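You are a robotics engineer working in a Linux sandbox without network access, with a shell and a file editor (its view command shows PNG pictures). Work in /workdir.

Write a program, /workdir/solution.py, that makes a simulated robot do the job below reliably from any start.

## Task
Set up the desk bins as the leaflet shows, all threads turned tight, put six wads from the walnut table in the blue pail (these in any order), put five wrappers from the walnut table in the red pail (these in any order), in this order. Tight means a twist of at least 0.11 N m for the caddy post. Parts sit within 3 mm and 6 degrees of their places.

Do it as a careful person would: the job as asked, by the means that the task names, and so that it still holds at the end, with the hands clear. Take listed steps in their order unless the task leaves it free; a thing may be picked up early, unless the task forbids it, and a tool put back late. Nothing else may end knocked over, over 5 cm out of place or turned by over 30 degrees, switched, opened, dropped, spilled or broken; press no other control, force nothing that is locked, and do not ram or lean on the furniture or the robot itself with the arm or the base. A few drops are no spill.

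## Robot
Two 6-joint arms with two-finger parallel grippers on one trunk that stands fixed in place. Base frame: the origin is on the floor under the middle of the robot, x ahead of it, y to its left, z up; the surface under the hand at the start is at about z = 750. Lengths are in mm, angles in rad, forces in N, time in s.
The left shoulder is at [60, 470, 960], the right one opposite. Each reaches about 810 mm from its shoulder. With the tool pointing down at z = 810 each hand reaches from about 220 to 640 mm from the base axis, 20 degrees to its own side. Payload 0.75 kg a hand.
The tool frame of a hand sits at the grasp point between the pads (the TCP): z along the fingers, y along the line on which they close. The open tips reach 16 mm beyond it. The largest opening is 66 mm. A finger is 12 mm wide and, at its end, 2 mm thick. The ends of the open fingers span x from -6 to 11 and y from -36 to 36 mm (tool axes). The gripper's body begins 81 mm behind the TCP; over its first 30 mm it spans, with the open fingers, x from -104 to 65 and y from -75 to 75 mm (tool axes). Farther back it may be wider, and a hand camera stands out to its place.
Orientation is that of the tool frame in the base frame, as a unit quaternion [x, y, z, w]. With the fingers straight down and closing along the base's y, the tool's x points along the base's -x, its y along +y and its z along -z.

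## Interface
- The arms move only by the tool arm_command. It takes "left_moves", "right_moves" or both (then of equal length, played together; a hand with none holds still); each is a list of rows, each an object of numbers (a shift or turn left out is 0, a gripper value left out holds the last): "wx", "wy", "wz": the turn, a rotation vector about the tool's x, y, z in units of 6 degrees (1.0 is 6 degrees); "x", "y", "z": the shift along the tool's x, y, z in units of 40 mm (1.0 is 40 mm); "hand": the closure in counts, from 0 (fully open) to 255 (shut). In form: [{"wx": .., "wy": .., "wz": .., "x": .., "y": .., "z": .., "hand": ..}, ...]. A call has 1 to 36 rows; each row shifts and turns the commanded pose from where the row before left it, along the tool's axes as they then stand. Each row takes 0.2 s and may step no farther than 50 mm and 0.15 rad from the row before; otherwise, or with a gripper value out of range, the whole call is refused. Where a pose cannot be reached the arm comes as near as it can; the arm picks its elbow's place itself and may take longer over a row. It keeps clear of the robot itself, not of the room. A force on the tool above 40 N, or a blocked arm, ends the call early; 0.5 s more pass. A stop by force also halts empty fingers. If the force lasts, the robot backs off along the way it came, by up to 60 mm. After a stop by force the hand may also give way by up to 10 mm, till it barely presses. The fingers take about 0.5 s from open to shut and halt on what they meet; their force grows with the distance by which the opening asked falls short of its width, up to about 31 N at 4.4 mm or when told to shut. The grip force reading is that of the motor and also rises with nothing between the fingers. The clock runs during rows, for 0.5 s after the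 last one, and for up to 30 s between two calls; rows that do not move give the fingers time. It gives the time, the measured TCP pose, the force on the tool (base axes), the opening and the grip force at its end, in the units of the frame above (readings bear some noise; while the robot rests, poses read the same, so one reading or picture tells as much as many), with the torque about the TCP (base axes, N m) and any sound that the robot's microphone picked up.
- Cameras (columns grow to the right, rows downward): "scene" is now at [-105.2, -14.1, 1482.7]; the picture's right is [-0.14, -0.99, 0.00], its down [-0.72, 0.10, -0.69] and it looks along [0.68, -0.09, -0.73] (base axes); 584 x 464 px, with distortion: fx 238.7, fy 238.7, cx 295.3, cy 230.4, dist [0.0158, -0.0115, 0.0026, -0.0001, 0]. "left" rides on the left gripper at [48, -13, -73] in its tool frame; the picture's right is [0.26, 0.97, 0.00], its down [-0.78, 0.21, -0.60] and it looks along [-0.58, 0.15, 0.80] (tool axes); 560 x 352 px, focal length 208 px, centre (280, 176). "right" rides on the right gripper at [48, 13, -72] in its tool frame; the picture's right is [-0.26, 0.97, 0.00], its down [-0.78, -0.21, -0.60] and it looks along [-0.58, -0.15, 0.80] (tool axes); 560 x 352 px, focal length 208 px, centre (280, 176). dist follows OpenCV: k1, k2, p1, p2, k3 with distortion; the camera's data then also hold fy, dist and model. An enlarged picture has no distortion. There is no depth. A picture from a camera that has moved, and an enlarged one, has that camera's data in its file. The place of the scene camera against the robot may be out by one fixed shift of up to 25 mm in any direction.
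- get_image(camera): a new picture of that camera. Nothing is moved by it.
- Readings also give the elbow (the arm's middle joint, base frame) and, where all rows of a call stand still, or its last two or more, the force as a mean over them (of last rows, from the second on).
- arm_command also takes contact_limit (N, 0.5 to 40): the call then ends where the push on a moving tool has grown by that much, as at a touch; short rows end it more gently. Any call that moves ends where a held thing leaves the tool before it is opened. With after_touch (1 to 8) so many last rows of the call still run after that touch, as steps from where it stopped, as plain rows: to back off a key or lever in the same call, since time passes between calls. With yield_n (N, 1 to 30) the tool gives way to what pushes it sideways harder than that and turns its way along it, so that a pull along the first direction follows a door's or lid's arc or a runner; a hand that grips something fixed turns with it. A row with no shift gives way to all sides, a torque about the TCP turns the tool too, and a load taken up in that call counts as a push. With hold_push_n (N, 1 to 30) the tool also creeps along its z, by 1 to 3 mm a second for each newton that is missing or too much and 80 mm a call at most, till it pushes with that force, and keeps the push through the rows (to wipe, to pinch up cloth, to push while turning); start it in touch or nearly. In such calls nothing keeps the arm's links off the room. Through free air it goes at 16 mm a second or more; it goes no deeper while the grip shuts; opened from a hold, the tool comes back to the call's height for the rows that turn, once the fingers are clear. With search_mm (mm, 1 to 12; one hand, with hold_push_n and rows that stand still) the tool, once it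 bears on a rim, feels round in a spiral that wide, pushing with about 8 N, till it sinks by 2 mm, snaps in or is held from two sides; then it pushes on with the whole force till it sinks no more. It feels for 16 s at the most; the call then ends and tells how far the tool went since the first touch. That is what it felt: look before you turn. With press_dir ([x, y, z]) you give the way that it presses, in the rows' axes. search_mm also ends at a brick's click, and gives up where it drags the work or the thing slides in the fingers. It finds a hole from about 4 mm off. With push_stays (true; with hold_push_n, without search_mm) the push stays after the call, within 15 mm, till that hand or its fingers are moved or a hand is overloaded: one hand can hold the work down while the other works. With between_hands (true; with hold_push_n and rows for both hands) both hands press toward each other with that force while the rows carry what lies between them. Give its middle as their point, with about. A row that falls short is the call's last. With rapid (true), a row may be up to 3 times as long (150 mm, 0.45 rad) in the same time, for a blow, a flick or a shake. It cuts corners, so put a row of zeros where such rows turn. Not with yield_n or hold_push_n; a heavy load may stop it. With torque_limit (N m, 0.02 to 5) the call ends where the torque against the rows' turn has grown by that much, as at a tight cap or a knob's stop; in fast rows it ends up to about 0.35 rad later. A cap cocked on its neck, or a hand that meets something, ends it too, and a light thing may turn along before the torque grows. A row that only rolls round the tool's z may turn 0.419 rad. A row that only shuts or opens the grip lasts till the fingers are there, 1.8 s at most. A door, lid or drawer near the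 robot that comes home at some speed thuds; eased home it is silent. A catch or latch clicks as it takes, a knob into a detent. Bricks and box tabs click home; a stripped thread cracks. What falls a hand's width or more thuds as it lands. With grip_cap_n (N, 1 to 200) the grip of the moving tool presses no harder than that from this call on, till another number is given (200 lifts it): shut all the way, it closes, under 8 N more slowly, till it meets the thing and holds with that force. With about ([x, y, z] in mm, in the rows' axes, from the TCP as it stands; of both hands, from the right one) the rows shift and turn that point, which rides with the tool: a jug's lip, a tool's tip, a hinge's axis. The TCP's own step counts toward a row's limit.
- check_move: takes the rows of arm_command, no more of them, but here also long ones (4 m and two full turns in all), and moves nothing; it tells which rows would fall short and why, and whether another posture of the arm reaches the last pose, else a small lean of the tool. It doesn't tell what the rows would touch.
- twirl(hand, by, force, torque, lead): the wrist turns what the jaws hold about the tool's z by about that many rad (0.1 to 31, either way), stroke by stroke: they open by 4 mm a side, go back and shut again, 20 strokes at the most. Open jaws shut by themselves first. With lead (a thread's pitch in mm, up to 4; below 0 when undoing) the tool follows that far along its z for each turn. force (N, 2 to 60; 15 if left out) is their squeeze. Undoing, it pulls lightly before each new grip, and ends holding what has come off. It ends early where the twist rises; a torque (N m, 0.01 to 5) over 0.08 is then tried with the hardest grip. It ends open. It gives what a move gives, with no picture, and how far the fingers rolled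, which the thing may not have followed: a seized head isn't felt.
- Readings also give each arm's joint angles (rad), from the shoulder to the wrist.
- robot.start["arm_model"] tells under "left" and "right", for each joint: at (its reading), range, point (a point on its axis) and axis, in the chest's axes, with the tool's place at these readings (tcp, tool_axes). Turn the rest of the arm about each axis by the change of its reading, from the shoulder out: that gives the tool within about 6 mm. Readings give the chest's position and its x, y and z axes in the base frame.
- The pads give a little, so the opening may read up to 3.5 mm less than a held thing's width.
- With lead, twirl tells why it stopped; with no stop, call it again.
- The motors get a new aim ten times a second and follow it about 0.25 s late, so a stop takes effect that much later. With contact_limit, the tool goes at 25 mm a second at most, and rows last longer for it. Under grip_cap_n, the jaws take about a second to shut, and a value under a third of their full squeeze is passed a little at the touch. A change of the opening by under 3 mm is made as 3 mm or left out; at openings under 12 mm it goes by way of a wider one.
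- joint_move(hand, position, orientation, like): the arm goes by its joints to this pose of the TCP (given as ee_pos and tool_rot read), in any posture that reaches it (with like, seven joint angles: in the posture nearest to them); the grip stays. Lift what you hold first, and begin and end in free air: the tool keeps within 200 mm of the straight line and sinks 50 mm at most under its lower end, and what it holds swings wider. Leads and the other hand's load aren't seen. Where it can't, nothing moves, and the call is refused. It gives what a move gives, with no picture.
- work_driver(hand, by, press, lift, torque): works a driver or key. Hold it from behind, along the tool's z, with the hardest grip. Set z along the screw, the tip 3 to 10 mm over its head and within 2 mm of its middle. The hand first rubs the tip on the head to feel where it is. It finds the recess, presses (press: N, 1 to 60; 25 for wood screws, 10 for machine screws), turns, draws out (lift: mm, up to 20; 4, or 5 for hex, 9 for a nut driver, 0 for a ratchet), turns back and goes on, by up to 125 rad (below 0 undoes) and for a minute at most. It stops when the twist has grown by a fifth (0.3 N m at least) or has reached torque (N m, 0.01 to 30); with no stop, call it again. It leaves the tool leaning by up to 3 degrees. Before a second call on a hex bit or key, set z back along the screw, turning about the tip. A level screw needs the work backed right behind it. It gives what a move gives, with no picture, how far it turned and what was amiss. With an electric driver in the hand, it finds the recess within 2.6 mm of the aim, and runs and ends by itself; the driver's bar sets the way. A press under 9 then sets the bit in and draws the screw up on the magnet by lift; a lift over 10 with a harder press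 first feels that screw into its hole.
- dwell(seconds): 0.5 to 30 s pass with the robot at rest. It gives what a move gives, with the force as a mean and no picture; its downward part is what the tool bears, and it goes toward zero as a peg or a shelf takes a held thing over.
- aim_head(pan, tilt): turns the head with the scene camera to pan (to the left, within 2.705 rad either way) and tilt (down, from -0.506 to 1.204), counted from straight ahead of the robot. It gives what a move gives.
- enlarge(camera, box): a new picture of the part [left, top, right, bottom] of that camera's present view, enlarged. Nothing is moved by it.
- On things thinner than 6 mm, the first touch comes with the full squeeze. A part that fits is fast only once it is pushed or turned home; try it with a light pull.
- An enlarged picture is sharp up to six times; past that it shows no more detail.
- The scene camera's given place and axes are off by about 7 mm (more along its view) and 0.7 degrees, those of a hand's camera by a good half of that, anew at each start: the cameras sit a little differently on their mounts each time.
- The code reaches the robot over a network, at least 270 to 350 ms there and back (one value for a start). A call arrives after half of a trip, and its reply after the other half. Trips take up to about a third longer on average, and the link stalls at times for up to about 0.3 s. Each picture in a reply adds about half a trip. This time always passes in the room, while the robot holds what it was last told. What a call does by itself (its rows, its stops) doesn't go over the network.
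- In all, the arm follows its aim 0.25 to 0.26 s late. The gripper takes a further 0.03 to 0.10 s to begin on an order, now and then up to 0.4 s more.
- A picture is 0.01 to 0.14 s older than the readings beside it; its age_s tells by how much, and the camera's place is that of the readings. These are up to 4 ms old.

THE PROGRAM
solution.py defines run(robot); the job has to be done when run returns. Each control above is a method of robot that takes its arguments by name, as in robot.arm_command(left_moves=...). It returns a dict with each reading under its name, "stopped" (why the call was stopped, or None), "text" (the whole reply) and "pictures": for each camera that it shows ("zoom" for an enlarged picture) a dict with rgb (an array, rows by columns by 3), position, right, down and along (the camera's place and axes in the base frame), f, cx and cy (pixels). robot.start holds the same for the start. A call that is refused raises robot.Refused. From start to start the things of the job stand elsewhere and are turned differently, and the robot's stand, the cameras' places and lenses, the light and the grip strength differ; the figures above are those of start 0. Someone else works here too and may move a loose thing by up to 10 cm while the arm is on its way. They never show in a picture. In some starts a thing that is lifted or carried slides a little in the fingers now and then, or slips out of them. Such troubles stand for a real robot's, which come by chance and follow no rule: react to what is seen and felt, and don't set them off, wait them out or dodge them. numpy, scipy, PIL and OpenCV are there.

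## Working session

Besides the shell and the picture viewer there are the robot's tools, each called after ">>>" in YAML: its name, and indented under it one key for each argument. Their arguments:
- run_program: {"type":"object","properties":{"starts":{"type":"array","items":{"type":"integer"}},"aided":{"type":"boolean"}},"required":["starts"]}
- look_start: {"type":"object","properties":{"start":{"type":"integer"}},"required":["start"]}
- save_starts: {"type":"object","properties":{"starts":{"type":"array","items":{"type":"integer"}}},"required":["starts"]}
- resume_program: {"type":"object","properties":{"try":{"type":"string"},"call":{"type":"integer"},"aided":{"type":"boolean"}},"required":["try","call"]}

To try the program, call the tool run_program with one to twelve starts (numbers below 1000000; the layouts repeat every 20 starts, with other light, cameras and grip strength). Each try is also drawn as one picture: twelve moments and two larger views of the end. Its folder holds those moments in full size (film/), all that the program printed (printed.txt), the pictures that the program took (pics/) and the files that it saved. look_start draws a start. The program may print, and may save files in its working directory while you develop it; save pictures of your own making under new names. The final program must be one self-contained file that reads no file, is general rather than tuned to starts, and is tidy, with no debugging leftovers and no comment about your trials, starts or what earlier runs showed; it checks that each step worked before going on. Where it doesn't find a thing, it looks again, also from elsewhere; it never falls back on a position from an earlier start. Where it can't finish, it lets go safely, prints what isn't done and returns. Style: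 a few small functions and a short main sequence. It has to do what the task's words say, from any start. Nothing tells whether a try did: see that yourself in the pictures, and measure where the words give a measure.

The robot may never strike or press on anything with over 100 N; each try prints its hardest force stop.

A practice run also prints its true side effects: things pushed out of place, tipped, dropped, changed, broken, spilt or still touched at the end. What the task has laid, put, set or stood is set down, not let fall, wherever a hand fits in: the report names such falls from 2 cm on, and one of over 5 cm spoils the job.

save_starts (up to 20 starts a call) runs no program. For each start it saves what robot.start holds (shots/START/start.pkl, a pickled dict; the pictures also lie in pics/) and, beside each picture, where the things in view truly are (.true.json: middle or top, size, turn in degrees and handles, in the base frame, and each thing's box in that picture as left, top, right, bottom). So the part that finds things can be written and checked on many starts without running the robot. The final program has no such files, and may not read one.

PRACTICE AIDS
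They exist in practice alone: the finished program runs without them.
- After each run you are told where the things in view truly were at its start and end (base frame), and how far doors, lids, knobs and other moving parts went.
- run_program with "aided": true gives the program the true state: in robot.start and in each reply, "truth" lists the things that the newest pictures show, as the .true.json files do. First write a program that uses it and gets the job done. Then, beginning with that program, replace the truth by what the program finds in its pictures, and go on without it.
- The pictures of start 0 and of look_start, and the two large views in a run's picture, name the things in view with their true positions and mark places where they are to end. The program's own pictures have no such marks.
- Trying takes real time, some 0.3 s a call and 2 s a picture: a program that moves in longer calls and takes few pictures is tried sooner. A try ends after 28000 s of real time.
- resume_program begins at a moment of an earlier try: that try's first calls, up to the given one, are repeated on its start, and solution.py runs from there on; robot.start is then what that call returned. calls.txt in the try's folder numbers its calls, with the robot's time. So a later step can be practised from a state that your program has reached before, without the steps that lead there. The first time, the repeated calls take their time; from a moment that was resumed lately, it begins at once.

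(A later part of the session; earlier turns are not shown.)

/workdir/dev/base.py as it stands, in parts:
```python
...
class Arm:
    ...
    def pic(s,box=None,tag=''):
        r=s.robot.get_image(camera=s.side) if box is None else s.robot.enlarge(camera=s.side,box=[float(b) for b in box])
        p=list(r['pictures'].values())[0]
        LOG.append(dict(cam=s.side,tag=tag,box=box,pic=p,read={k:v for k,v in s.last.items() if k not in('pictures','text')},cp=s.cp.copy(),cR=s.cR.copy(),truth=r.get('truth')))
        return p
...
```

View /tmp/m0.png

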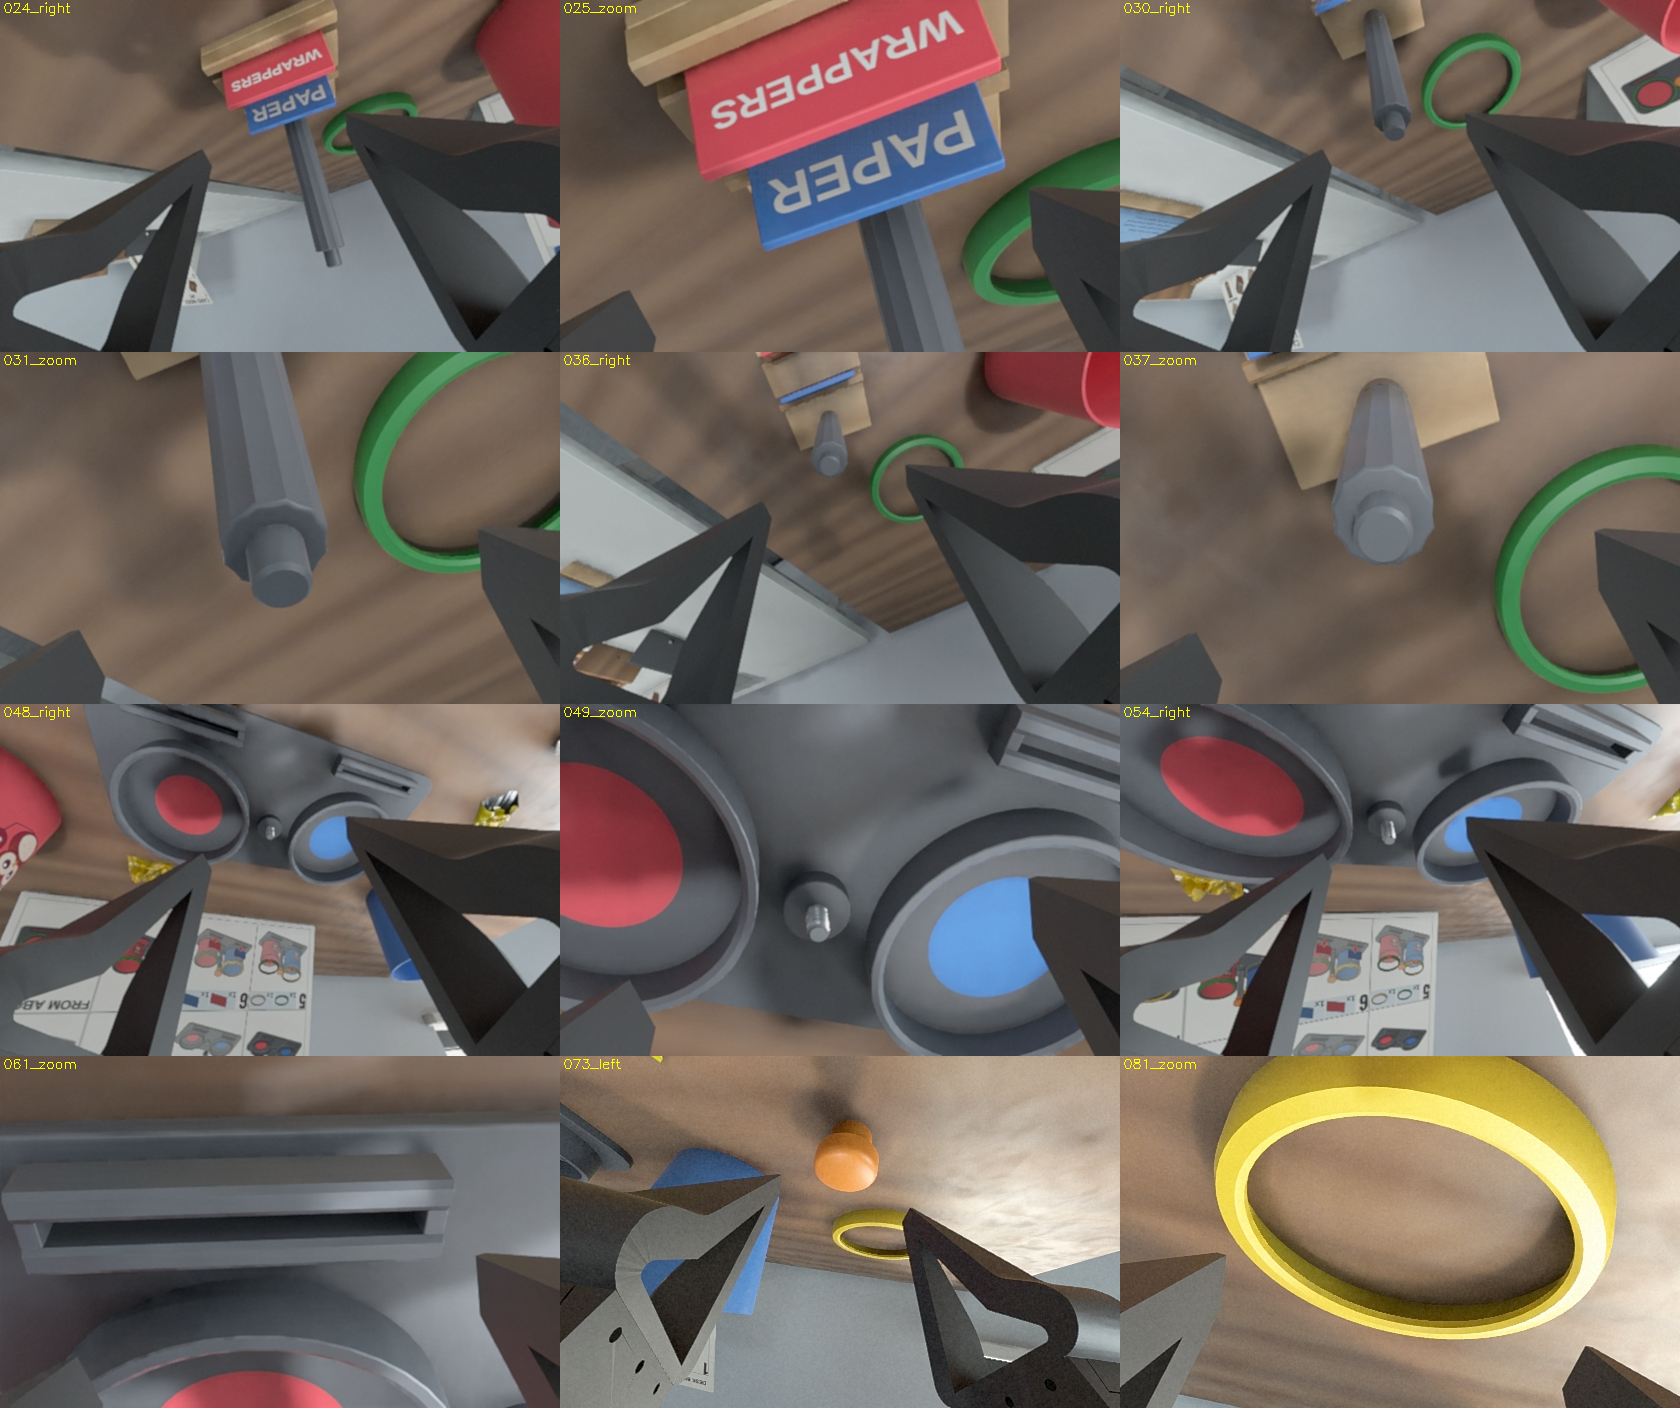

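View /tmp/m1.png

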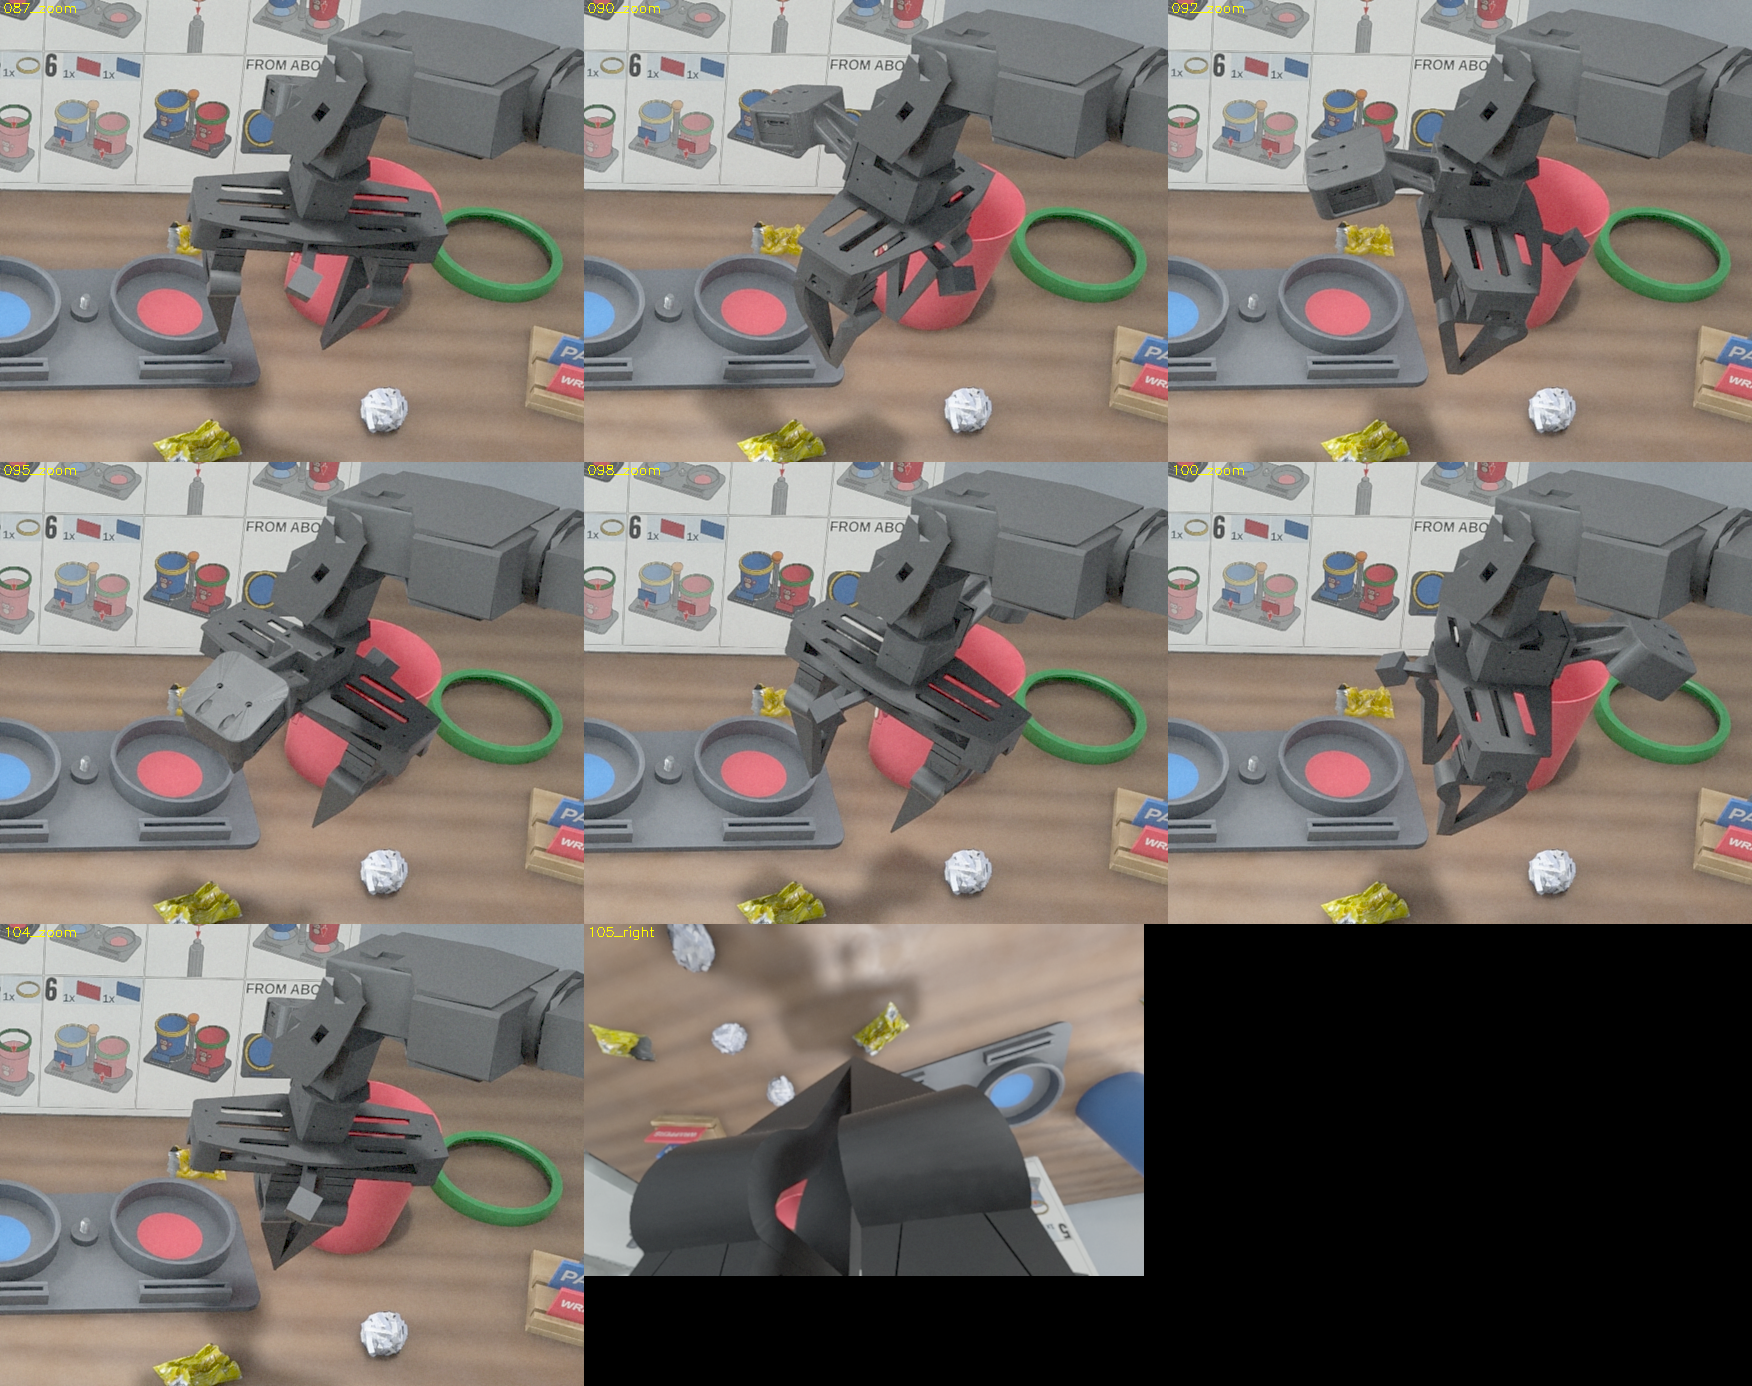

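```bash
cd /workdir; cat > dev/vt.py <<'E'
import numpy as np,cv2,pickle
from scipy.spatial.transform import Rotation as Rot
from scipy.optimize import least_squares
from scipy.ndimage import map_coordinates,gaussian_filter
def rotv(v): return Rot.from_rotvec(np.asarray(v,float)).as_matrix()
def rz(a): return Rot.from_euler('z',a,degrees=True).as_matrix()
class Cam:
    def __init__(s,pic):
        s.rgb=pic['rgb'];s.p=np.array(pic['position'],float)
        s.R=Rot.from_matrix(np.stack([pic['right'],pic['down'],pic['along']],1)).as_matrix()
        s.f=pic['f'];s.c=np.array([pic['cx'],pic['cy']])
    def moved(s,x,about):
        import copy;c=copy.copy(s);D=rotv(np.radians(x[3:6]));c.R=D@s.R;c.p=D@(s.p-about)+about+x[:3];return c
    def proj(s,P):
        d=(np.asarray(P,float)-s.p)@s.R
        return s.c+s.f*d[...,:2]/np.maximum(d[...,2:],1)
    def ray(s,uv):
        uv=(np.asarray(uv,float)-s.c)/s.f
        return np.concatenate([uv,np.ones(uv.shape[:-1]+(1,))],-1)@s.R.T
    def hit(s,uv,z):
        d=s.ray(uv);return s.p+d*((z-s.p[2])/d[...,2:])
def circ(c,r,z,n=60,a0=0,a1=360):
    a=np.radians(np.linspace(a0,a1,n,endpoint=False))
    P=np.stack([c[0]+r*np.cos(a),c[1]+r*np.sin(a),z+0*a],1);T=np.stack([-np.sin(a),np.cos(a),0*a],1);return P,T
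def line(a,b,n=20):
    a=np.array(a,float);b=np.array(b,float);t=np.linspace(0.03,.97,n)[:,None]
    return a+(b-a)*t,np.tile((b-a)/np.linalg.norm(b-a),(n,1))
def draw(cam,P,im=None,sc=2,col=(0,255,0),g=0.7):
    if im is None: im=cv2.resize((255*(cam.rgb[:,:,::-1]/255.)**g).astype(np.uint8),None,fx=sc,fy=sc,interpolation=cv2.INTER_CUBIC)
    for u in cam.proj(P):
        if np.all(np.abs(u)<3000): cv2.circle(im,tuple(int(round(k*16)) for k in (u*sc-0.5)),10,col,-1,cv2.LINE_AA,4)
    return im
E
cat > /tmp/a.py <<'E'
import sys;sys.path.insert(0,'/workdir/dev')
from vt import *
D=pickle.load(open('/workdir/runs/004_start0/log.pkl','rb'));L=D['log']
for i,e in enumerate(L): print(i,e['cam'],e['tag'],e['box'] and np.round(e['box']),e['pic']['f'],e['pic']['cx'],e['pic']['cy'])
c=Cam(L[2]['pic']);R=rz(-88);o=np.array([580,-99,750.])
def loc(c,uv,z): return ((c.hit(uv,750+z)-o)@R).round(1)
print('disc',[loc(c,u,6) for u in ([245,186],[385,186],[315,136],[315,236])])
print('rim out',[loc(c,u,30) for u in ([184,155],[459,160],[320,58],[320,252])])
print('rim in',[loc(c,u,30) for u in ([193,155],[447,160],[320,67],[320,241])])
print('plate',[loc(c,u,6) for u in ([100,343],[440,339],[495,270],[100,93])])
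print('slot',[loc(c,u,20) for u in ([248,285],[443,281],[250,308],[448,305])],[loc(c,u,6) for u in ([249,331],[446,328])])
print('boss',[loc(c,u,12) for u in ([100,180],[160,180])],loc(c,[131,150],26))
E
python3 /tmp/a.py
```

```text
0 scene  None 238.7 295.3 230.4
1 scene [580, -99, 760] [269. 181. 369. 260.] 1389.2 152.4 287.7
2 scene [580, -175, 760] [308. 197. 368. 245.] 2317.8 -118.4 325.4
3 scene [580, -22, 760] [271. 197. 331. 245.] 2313.7 238.6 325.6
4 scene [580, -99, 765] [304. 208. 334. 232.] 3592.6 -70.7 390.1
5 scene [510, -540, 810] [402. 197. 472. 253.] 1983.7 -882.8 277.7
6 scene [549, -549, 880] [424. 189. 464. 220.] 3467.4 -1859.8 610.6
7 scene [599, 267, 767] [217. 204. 247. 228.] 3592.6 1246.2 445.3
8 scene [749, 300, 758] [206. 175. 256. 214.] 2775.4 1041.0 648.4
9 scene [629, -343, 810] [348. 180. 408. 228.] 2309.5 -510.5 488.4
10 scene leaflet [284 116 336 156] 2684.2 126.5 1293.0
11 scene leaflet [330 116 386 156] 2495.6 -363.0 1218.4
12 scene leaflet [284 150 336 192] 2623.4 130.7 884.6
13 scene leaflet [330 150 386 192] 2495.6 -363.0 852.8
14 right  None 208.5 280.0 176.0
15 right  [178.  46. 378. 171.] 583.7 286.2 365.1
16 right  None 208.5 280.0 176.0
17 right  [174.  50. 374. 176.] 583.7 295.4 352.5
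18 right  None 208.5 280.0 176.0
19 right  [176.  49. 376. 175.] 583.3 292.0 355.1
20 right  None 208.5 280.0 176.0
21 right  [149.  54. 349. 180.] 583.7 366.5 341.1
22 right  None 208.5 280.0 176.0
23 right  [178.  51. 378. 176.] 583.7 285.6 350.9
24 right  None 208.5 280.0 176.0
25 right  [175.  43. 375. 169.] 583.7 293.2 371.3
26 right  None 208.5 280.0 176.0
27 right  [175.  42. 375. 168.] 583.7 293.2 375.8
28 right  None 208.5 280.0 176.0
29 right  [178.  44. 378. 170.] 583.3 284.8 369.9
30 left  None 208.5 280.0 176.0
31 left  [183.  38. 383. 164.] 583.7 272.4 385.9
32 left  None 208.5 280.0 176.0
33 left  [184.  48. 384. 174.] 583.3 269.6 358.7
34 scene grip0 [302. 146. 432. 250.] 1068.0 -29.8 376.1
35 scene grip45 [302. 146. 432. 250.] 1068.0 -29.8 376.1
36 scene grip90 [302. 146. 432. 250.] 1068.0 -29.8 376.1
37 scene grip135 [302. 146. 432. 250.] 1068.0 -29.8 376.1
38 scene grip-45 [302. 146. 432. 250.] 1068.0 -29.8 376.1
39 scene grip-90 [302. 146. 432. 250.] 1068.0 -29.8 376.1
40 scene gripshut [302. 146. 432. 250.] 1068.0 -29.8 376.1
41 right  None 208.5 280.0 176.0
disc [array([60.6, 29.2,  6. ]), array([122. ,  27.1,   6. ]), array([96.3, 59.5,  6. ]), array([86.5, -2. ,  6. ])]
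rim out [array([30.9, 25.1, 30. ]), array([148.4,  18.1,  30. ]), array([99.1, 84.6, 30. ]), array([ 80.2, -33.7,  30. ])]
rim in [array([34.8, 25. , 30. ]), array([143.2,  18.2,  30. ]), array([98.1, 78.7, 30. ]), array([ 81.2, -27.5,  30. ])]
plate [array([-11.7, -59.6,   6. ]), array([129. , -62.2,   6. ]), array([159.8, -24.4,   6. ]), array([ 2.7, 90.8,  6. ])]
slot [array([ 50.4, -42.1,  20. ]), array([131.5, -42.6,  20. ]), array([ 49.4, -54.8,  20. ]), array([130.9, -55.9,  20. ])] [array([ 50.7, -55.1,   6. ]), array([132.6, -56.2,   6. ])]
boss [array([-3.6, 29.1, 12. ]), array([22.5, 28.2, 12. ])] [ 9.2 33.  26. ]
```

```bash
cd /workdir; cat >> dev/vt.py <<'E'
def feat(cam,sig=0.8):
    if not hasattr(cam,'lg'): cam.lg=np.log(cv2.GaussianBlur(cam.rgb.astype(np.float32),(0,0),sig)+12)
    return cam.lg
def match(cam,P,T,W,rng,mask=None,thr=0.02):
    """W: per point colour weight (n,3), signed along the normal (T x Z side); zero row = any edge"""
    lg=feat(cam);u=cam.proj(P);t=cam.proj(P+0.2*T)-u;t/=np.linalg.norm(t,axis=1,keepdims=True)+1e-9
    n=np.stack([-t[:,1],t[:,0]],1)
    s=np.arange(-rng-1,rng+1.01,0.5)
    prof=0
    for k in(-1.5,0,1.5):
        g=(u[:,None]+n[:,None]*s[None,:,None]+k*t[:,None]-0.5).astype(np.float32)
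        prof=prof+cv2.remap(lg,g[...,0],g[...,1],cv2.INTER_LINEAR,borderMode=cv2.BORDER_REPLICATE)/3
    d=prof[:,2:]-prof[:,:-2];s=s[1:-1]
    anyw=np.abs(W).sum(1)==0
    sc=np.where(anyw[:,None],np.linalg.norm(d,axis=2)/1.7,(d*W[:,None]).sum(2))
    k=np.argmax((sc*np.exp(-0.5*(s/rng)**2))[:,1:-1],1)+1;i=np.arange(len(k))
    a,b,c=sc[i,k-1],sc[i,k],sc[i,k+1]
    off=s[k]+0.5*np.clip(0.5*(a-c)/np.minimum(a-2*b+c,-1e-9),-1,1)
    H,Wd=lg.shape[:2];q=u+n*off[:,None]
    ok=(b>thr)&(b>=a)&(b>=c)&(q[:,0]>3)&(q[:,0]<Wd-3)&(q[:,1]>3)&(q[:,1]<H-3)&(((P-cam.p)@cam.R[:,2])>20)
    if mask is not None:
        qi=np.clip(q.astype(int),0,[Wd-1,H-1]);ok&=~mask[qi[:,1],qi[:,0]]
    return q,n,ok,b
E
cat > dev/fitcaddy.py <<'E'
import sys;sys.path.insert(0,'/workdir/dev')
from vt import *
D=pickle.load(open('/workdir/runs/004_start0/log.pkl','rb'));L=D['log']
R=rz(-88);o=np.array([580,-99,750.])
names=['t','a','b','ro','ri','rd','sx','sy','sl','sw','sz','br','bz','st','sr','hw']
m0=np.array([6,80,12,58.5,54,30,80,-65,40.5,6.5,20,13,12,25,3,2.5])
def model(m,eye):
    t,a,b,ro,ri,rd,sx,sy,sl,sw,sz,br,bz,st,sr,hw=m
    E=[]
    def add(pt,w,tag): E.append((pt[0],pt[1],np.tile(w,(len(pt[0]),1)),[tag]*len(pt[0])))
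    wood=np.array([1,0,-1.]);z0=np.zeros(3)
    C=[(-135,-74),(135,-74)],[(150,-60),(150,60)],[(135,74),(-135,74)],[(-150,60),(-150,-60)]
    for (p,q),nrm in zip(C,[(0,-1),(1,0),(0,1),(-1,0)]):
        facing=np.dot(eye[:2]-np.array(p),nrm)>0
        z=0 if facing else t
        add(line((*p,z),(*q,z),30),wood,'out')
        if facing: add(line((*p,t),(*q,t),30),z0,'top')
    for sg,w in((1,[-1,1,0]),(-1,[1,0,-1])):
        add(circ((sg*a,b),rd,t+0.3),np.array(w,float),'disc')
        add(circ((sg*a,b),ro,30),z0,'ro');add(circ((sg*a,b),ri,30),z0,'ri')
        for y in(-sw,sw,-hw,hw): add(line((sg*sx-35,sy+y,sz if abs(y)==sw else sz-1),(sg*sx+35,sy+y,sz if abs(y)==sw else sz-1),8),z0,'slot')
        for x in(-sl,sl): add(line((sg*sx+x,sy-sw,sz),(sg*sx+x,sy+sw,sz),4),z0,'slot')
    add(circ((0,b),br,bz,20),z0,'boss');add(circ((0,b),sr,st,10),z0,'stud')
    P,T,W=[np.vstack([e[k] for e in E]) for k in range(3)]
    return P@R.T+o,T@R.T,W,np.concatenate([e[3] for e in E])
def visible(P,eye,m):
    P=(P-o)@R;ok=np.ones(len(P),bool)
    for s in np.linspace(0.03,1,25):
        Q=P+(eye-P)*(np.maximum(30-P[:,2:],0)*s/(eye[2]-P[:,2:]))
        for sg in(-1,1):
            r=np.hypot(Q[:,0]-sg*m[1],Q[:,1]-m[2]);ok&=~((r>m[4]-1)&(r<m[3]+1)&(P[:,2]<29))
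    return ok
if __name__=='__main__':
    idx=[1,2,3,4]
    cams=[Cam(L[i]['pic']) for i in idx]
    x=np.r_[m0,R@[-10,-16,0],0,0,0]
    eye=(cams[0].p-o)@R
    for it,rng in enumerate([8,5,4,3,3,2,2]):
        P,T,W,tag=model(x[:16],eye);vis=visible(P,eye,x[:16]);M=[]
        for c in cams:
            feat(c);q,n,ok,b=match(c.moved(x[16:],o),P,T,W,rng*c.f/2300);M.append((q,n,ok&vis))
        def res(x):
            P=model(x[:16],eye)[0]
            return np.concatenate([((c.moved(x[16:],o).proj(P)-q)*n).sum(1)[ok] for c,(q,n,ok) in zip(cams,M)]+[(x[:16]-m0)*(3 if it<2 else 0.1)])
        r=least_squares(res,x,loss='cauchy',f_scale=0.5);x=r.x
        print(dict(zip(names,x[:16].round(1).tolist())),x[16:].round(2),np.median(abs(r.fun)))
    P,T,W,tag=model(x[:16],eye)
    cv2.imwrite('/tmp/m.png',np.hstack([draw(cams[k].moved(x[16:],o),P[vis],sc=1.5) for k in(1,3)]))
E
python3 dev/fitcaddy.py
```

```text
{'t': 8.4, 'a': 80.3, 'b': 14.5, 'ro': 57.1, 'ri': 51.0, 'rd': 30.3, 'sx': 80.2, 'sy': -62.9, 'sl': 40.1, 'sw': 7.0, 'sz': 22.5, 'br': 12.4, 'bz': 15.3, 'st': 25.0, 'sr': 1.5, 'hw': 0.0} [ -0.39   6.27 -12.77  -0.51   0.06   0.3 ] 0.39043514676108004
{'t': 8.5, 'a': 80.1, 'b': 14.6, 'ro': 57.1, 'ri': 51.0, 'rd': 30.3, 'sx': 80.1, 'sy': -62.7, 'sl': 40.1, 'sw': 7.1, 'sz': 22.4, 'br': 12.7, 'bz': 15.7, 'st': 24.9, 'sr': 1.6, 'hw': 0.0} [  0.78   6.07 -13.84  -0.57   0.     0.3 ] 0.3059603501395827
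{'t': 8.5, 'a': 80.1, 'b': 14.6, 'ro': 57.0, 'ri': 50.9, 'rd': 30.3, 'sx': 80.1, 'sy': -62.6, 'sl': 40.1, 'sw': 7.0, 'sz': 22.4, 'br': 12.7, 'bz': 15.8, 'st': 24.8, 'sr': 1.6, 'hw': 0.0} [  0.83   6.05 -13.86  -0.58   0.     0.28] 0.2731212598349329
{'t': 8.5, 'a': 80.1, 'b': 14.6, 'ro': 57.0, 'ri': 50.8, 'rd': 30.3, 'sx': 80.1, 'sy': -62.6, 'sl': 40.2, 'sw': 7.0, 'sz': 22.3, 'br': 12.8, 'bz': 15.8, 'st': 24.7, 'sr': 1.6, 'hw': 0.0} [ 9.100e-01  6.040e+00 -1.394e+01 -5.700e-01  1.000e-02  2.900e-01] 0.23200595443382646
{'t': 8.5, 'a': 80.1, 'b': 14.6, 'ro': 57.0, 'ri': 50.7, 'rd': 30.3, 'sx': 80.1, 'sy': -62.7, 'sl': 40.1, 'sw': 7.0, 'sz': 22.5, 'br': 12.7, 'bz': 15.8, 'st': 24.7, 'sr': 1.7, 'hw': -0.0} [ 9.000e-01  6.030e+00 -1.393e+01 -5.900e-01  1.000e-02  2.800e-01] 0.2316728416995686
{'t': 8.4, 'a': 80.1, 'b': 14.6, 'ro': 57.0, 'ri': 50.6, 'rd': 30.3, 'sx': 80.1, 'sy': -62.8, 'sl': 40.1, 'sw': 6.9, 'sz': 22.5, 'br': 12.8, 'bz': 15.8, 'st': 24.6, 'sr': 1.7, 'hw': 0.0} [  0.89   6.02 -13.97  -0.59   0.02   0.27] 0.215727325736994
{'t': 8.4, 'a': 80.1, 'b': 14.6, 'ro': 57.0, 'ri': 50.5, 'rd': 30.3, 'sx': 80.1, 'sy': -62.8, 'sl': 40.2, 'sw': 6.9, 'sz': 22.5, 'br': 12.8, 'bz': 15.8, 'st': 24.5, 'sr': 1.7, 'hw': 0.0} [  0.85   6.03 -13.94  -0.59   0.03   0.28] 0.2070812940480487
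```

View /tmp/m.png

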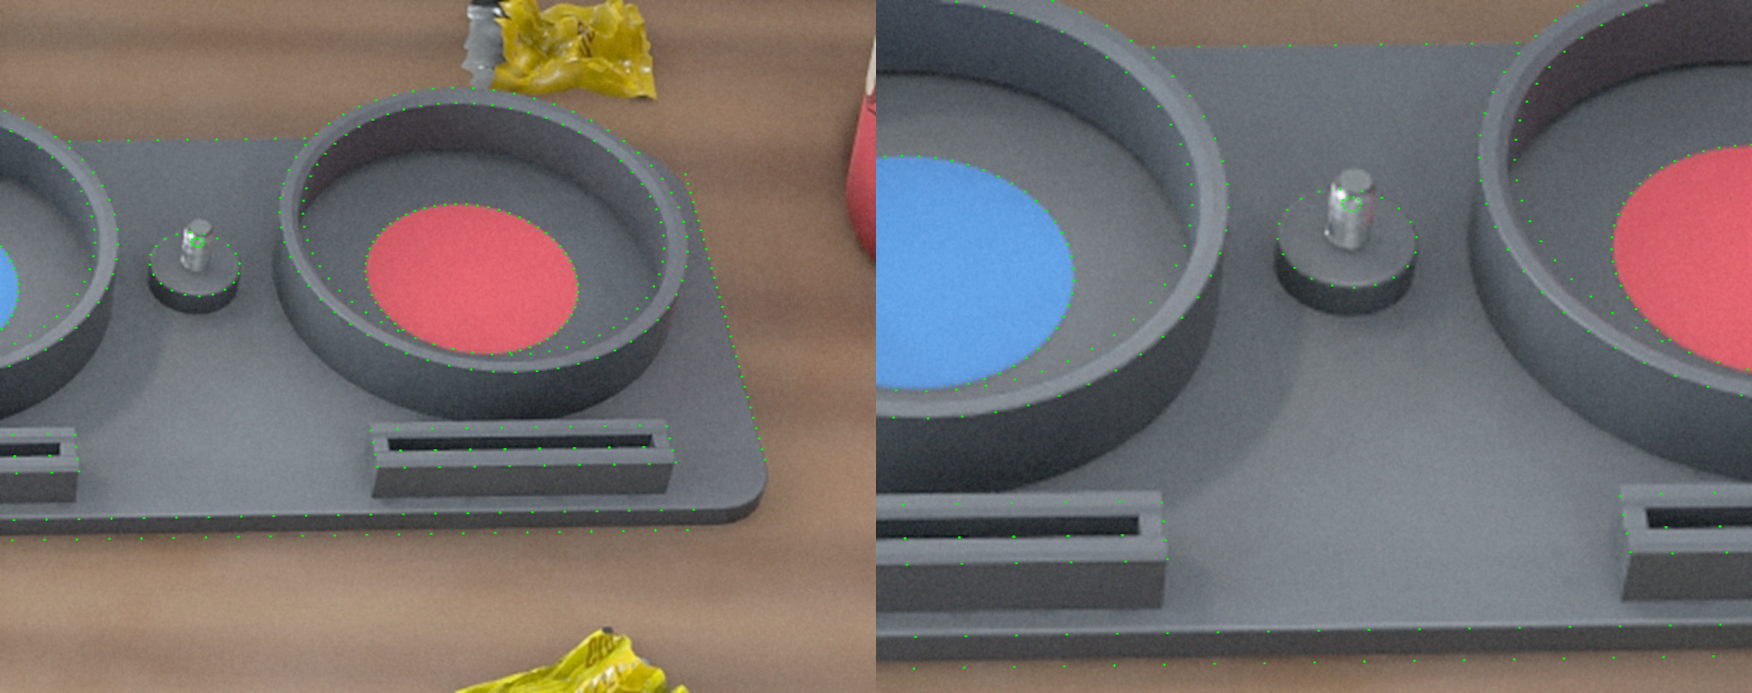

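```bash
cd /workdir; cat > /tmp/a.py <<'E'
import sys;sys.path.insert(0,'/workdir/dev')
from fitcaddy import *
m=np.array([8,80,14,57,52,30,80,-62.7,40,7,22,13,16,30,3,2.5])
ims=[]
for i in(22,24,26,28):
    c=Cam(L[i]['pic']);eye=(c.p-o)@R
    P,T,W,tag=model(m,eye);ims.append(draw(c,P[visible(P,eye,m)],sc=1.5))
cv2.imwrite('/tmp/m.png',np.vstack([np.hstack(ims[:2]),np.hstack(ims[2:])]))
E
python3 /tmp/a.py
```

```text
(no output)
```

View /tmp/m.png

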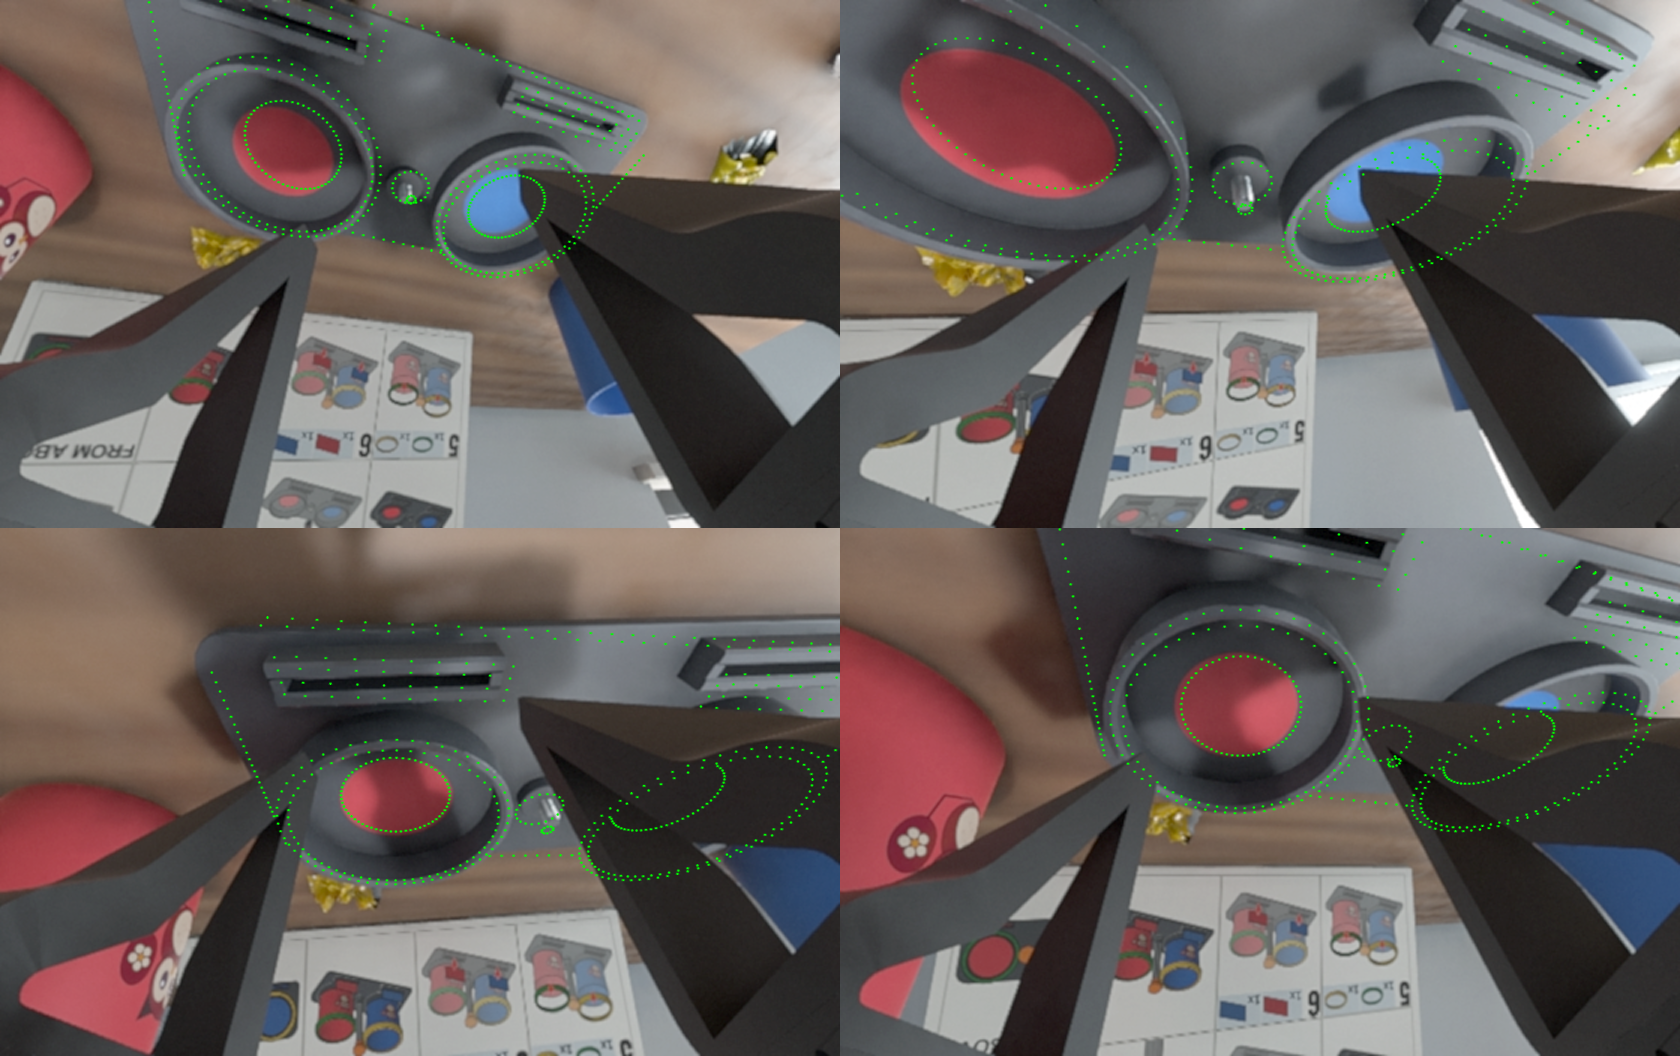

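```bash
cd /workdir; cat > /tmp/a.py <<'E'
import pickle,numpy as np,cv2
out=[]
for side in('left','right'):
    ims=[pickle.load(open(f'/workdir/shots/{s}/start.pkl','rb'))['pictures'][side]['rgb'] for s in range(20)]
    for s in (0,1,2,3,4,5): out.append((255*(ims[s][:,:,::-1]/255.)**0.6).astype(np.uint8))
    for s in range(3):
        d=pickle.load(open(f'/workdir/shots/{s}/start.pkl','rb'));p=d['pictures'][side]
        from scipy.spatial.transform import Rotation as Rot
        m=d['arm_model'][side];R=np.array(m['tool_axes']).T;R2=Rot.from_quat(d[side+'_tool_rot']).as_matrix()
        print(side,((p['position']-d[side+'_ee_pos'])@R2).round(1),(p['right']@R).round(4),(p['down']@R).round(4),(p['along']@R).round(4))
cv2.imwrite('/tmp/m.png',np.vstack([np.hstack(out[i*3:i*3+3]) for i in range(4)]))
E
python3 /tmp/a.py
```

```text
left [ 47.4 -12.1 -72.5] [2.570e-01 9.664e-01 3.000e-04] [-0.7751  0.2063 -0.5972] [-0.5772  0.1532  0.802 ]
left [ 49.  -12.8 -72.3] [ 0.2558  0.9667 -0.    ] [-0.7752  0.205  -0.5976] [-0.5777  0.153   0.8019]
left [ 48.3 -13.7 -72.6] [2.556e-01 9.668e-01 6.000e-04] [-0.7758  0.2054 -0.5967] [-0.577   0.1521  0.8025]
right [ 48.1  13.4 -73.5] [-0.255   0.9669  0.    ] [-0.7756 -0.2046 -0.5971] [-0.5773 -0.1523  0.8022]
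right [ 48.7  12.6 -73.4] [-2.562e-01  9.665e-01 -6.000e-04] [-0.7753 -0.206  -0.5971] [-0.5774 -0.1525  0.8022]
right [ 48.   12.5 -73. ] [-2.566e-01  9.666e-01  5.000e-04] [-0.7756 -0.2054 -0.5969] [-0.5768 -0.1535  0.8023]
```

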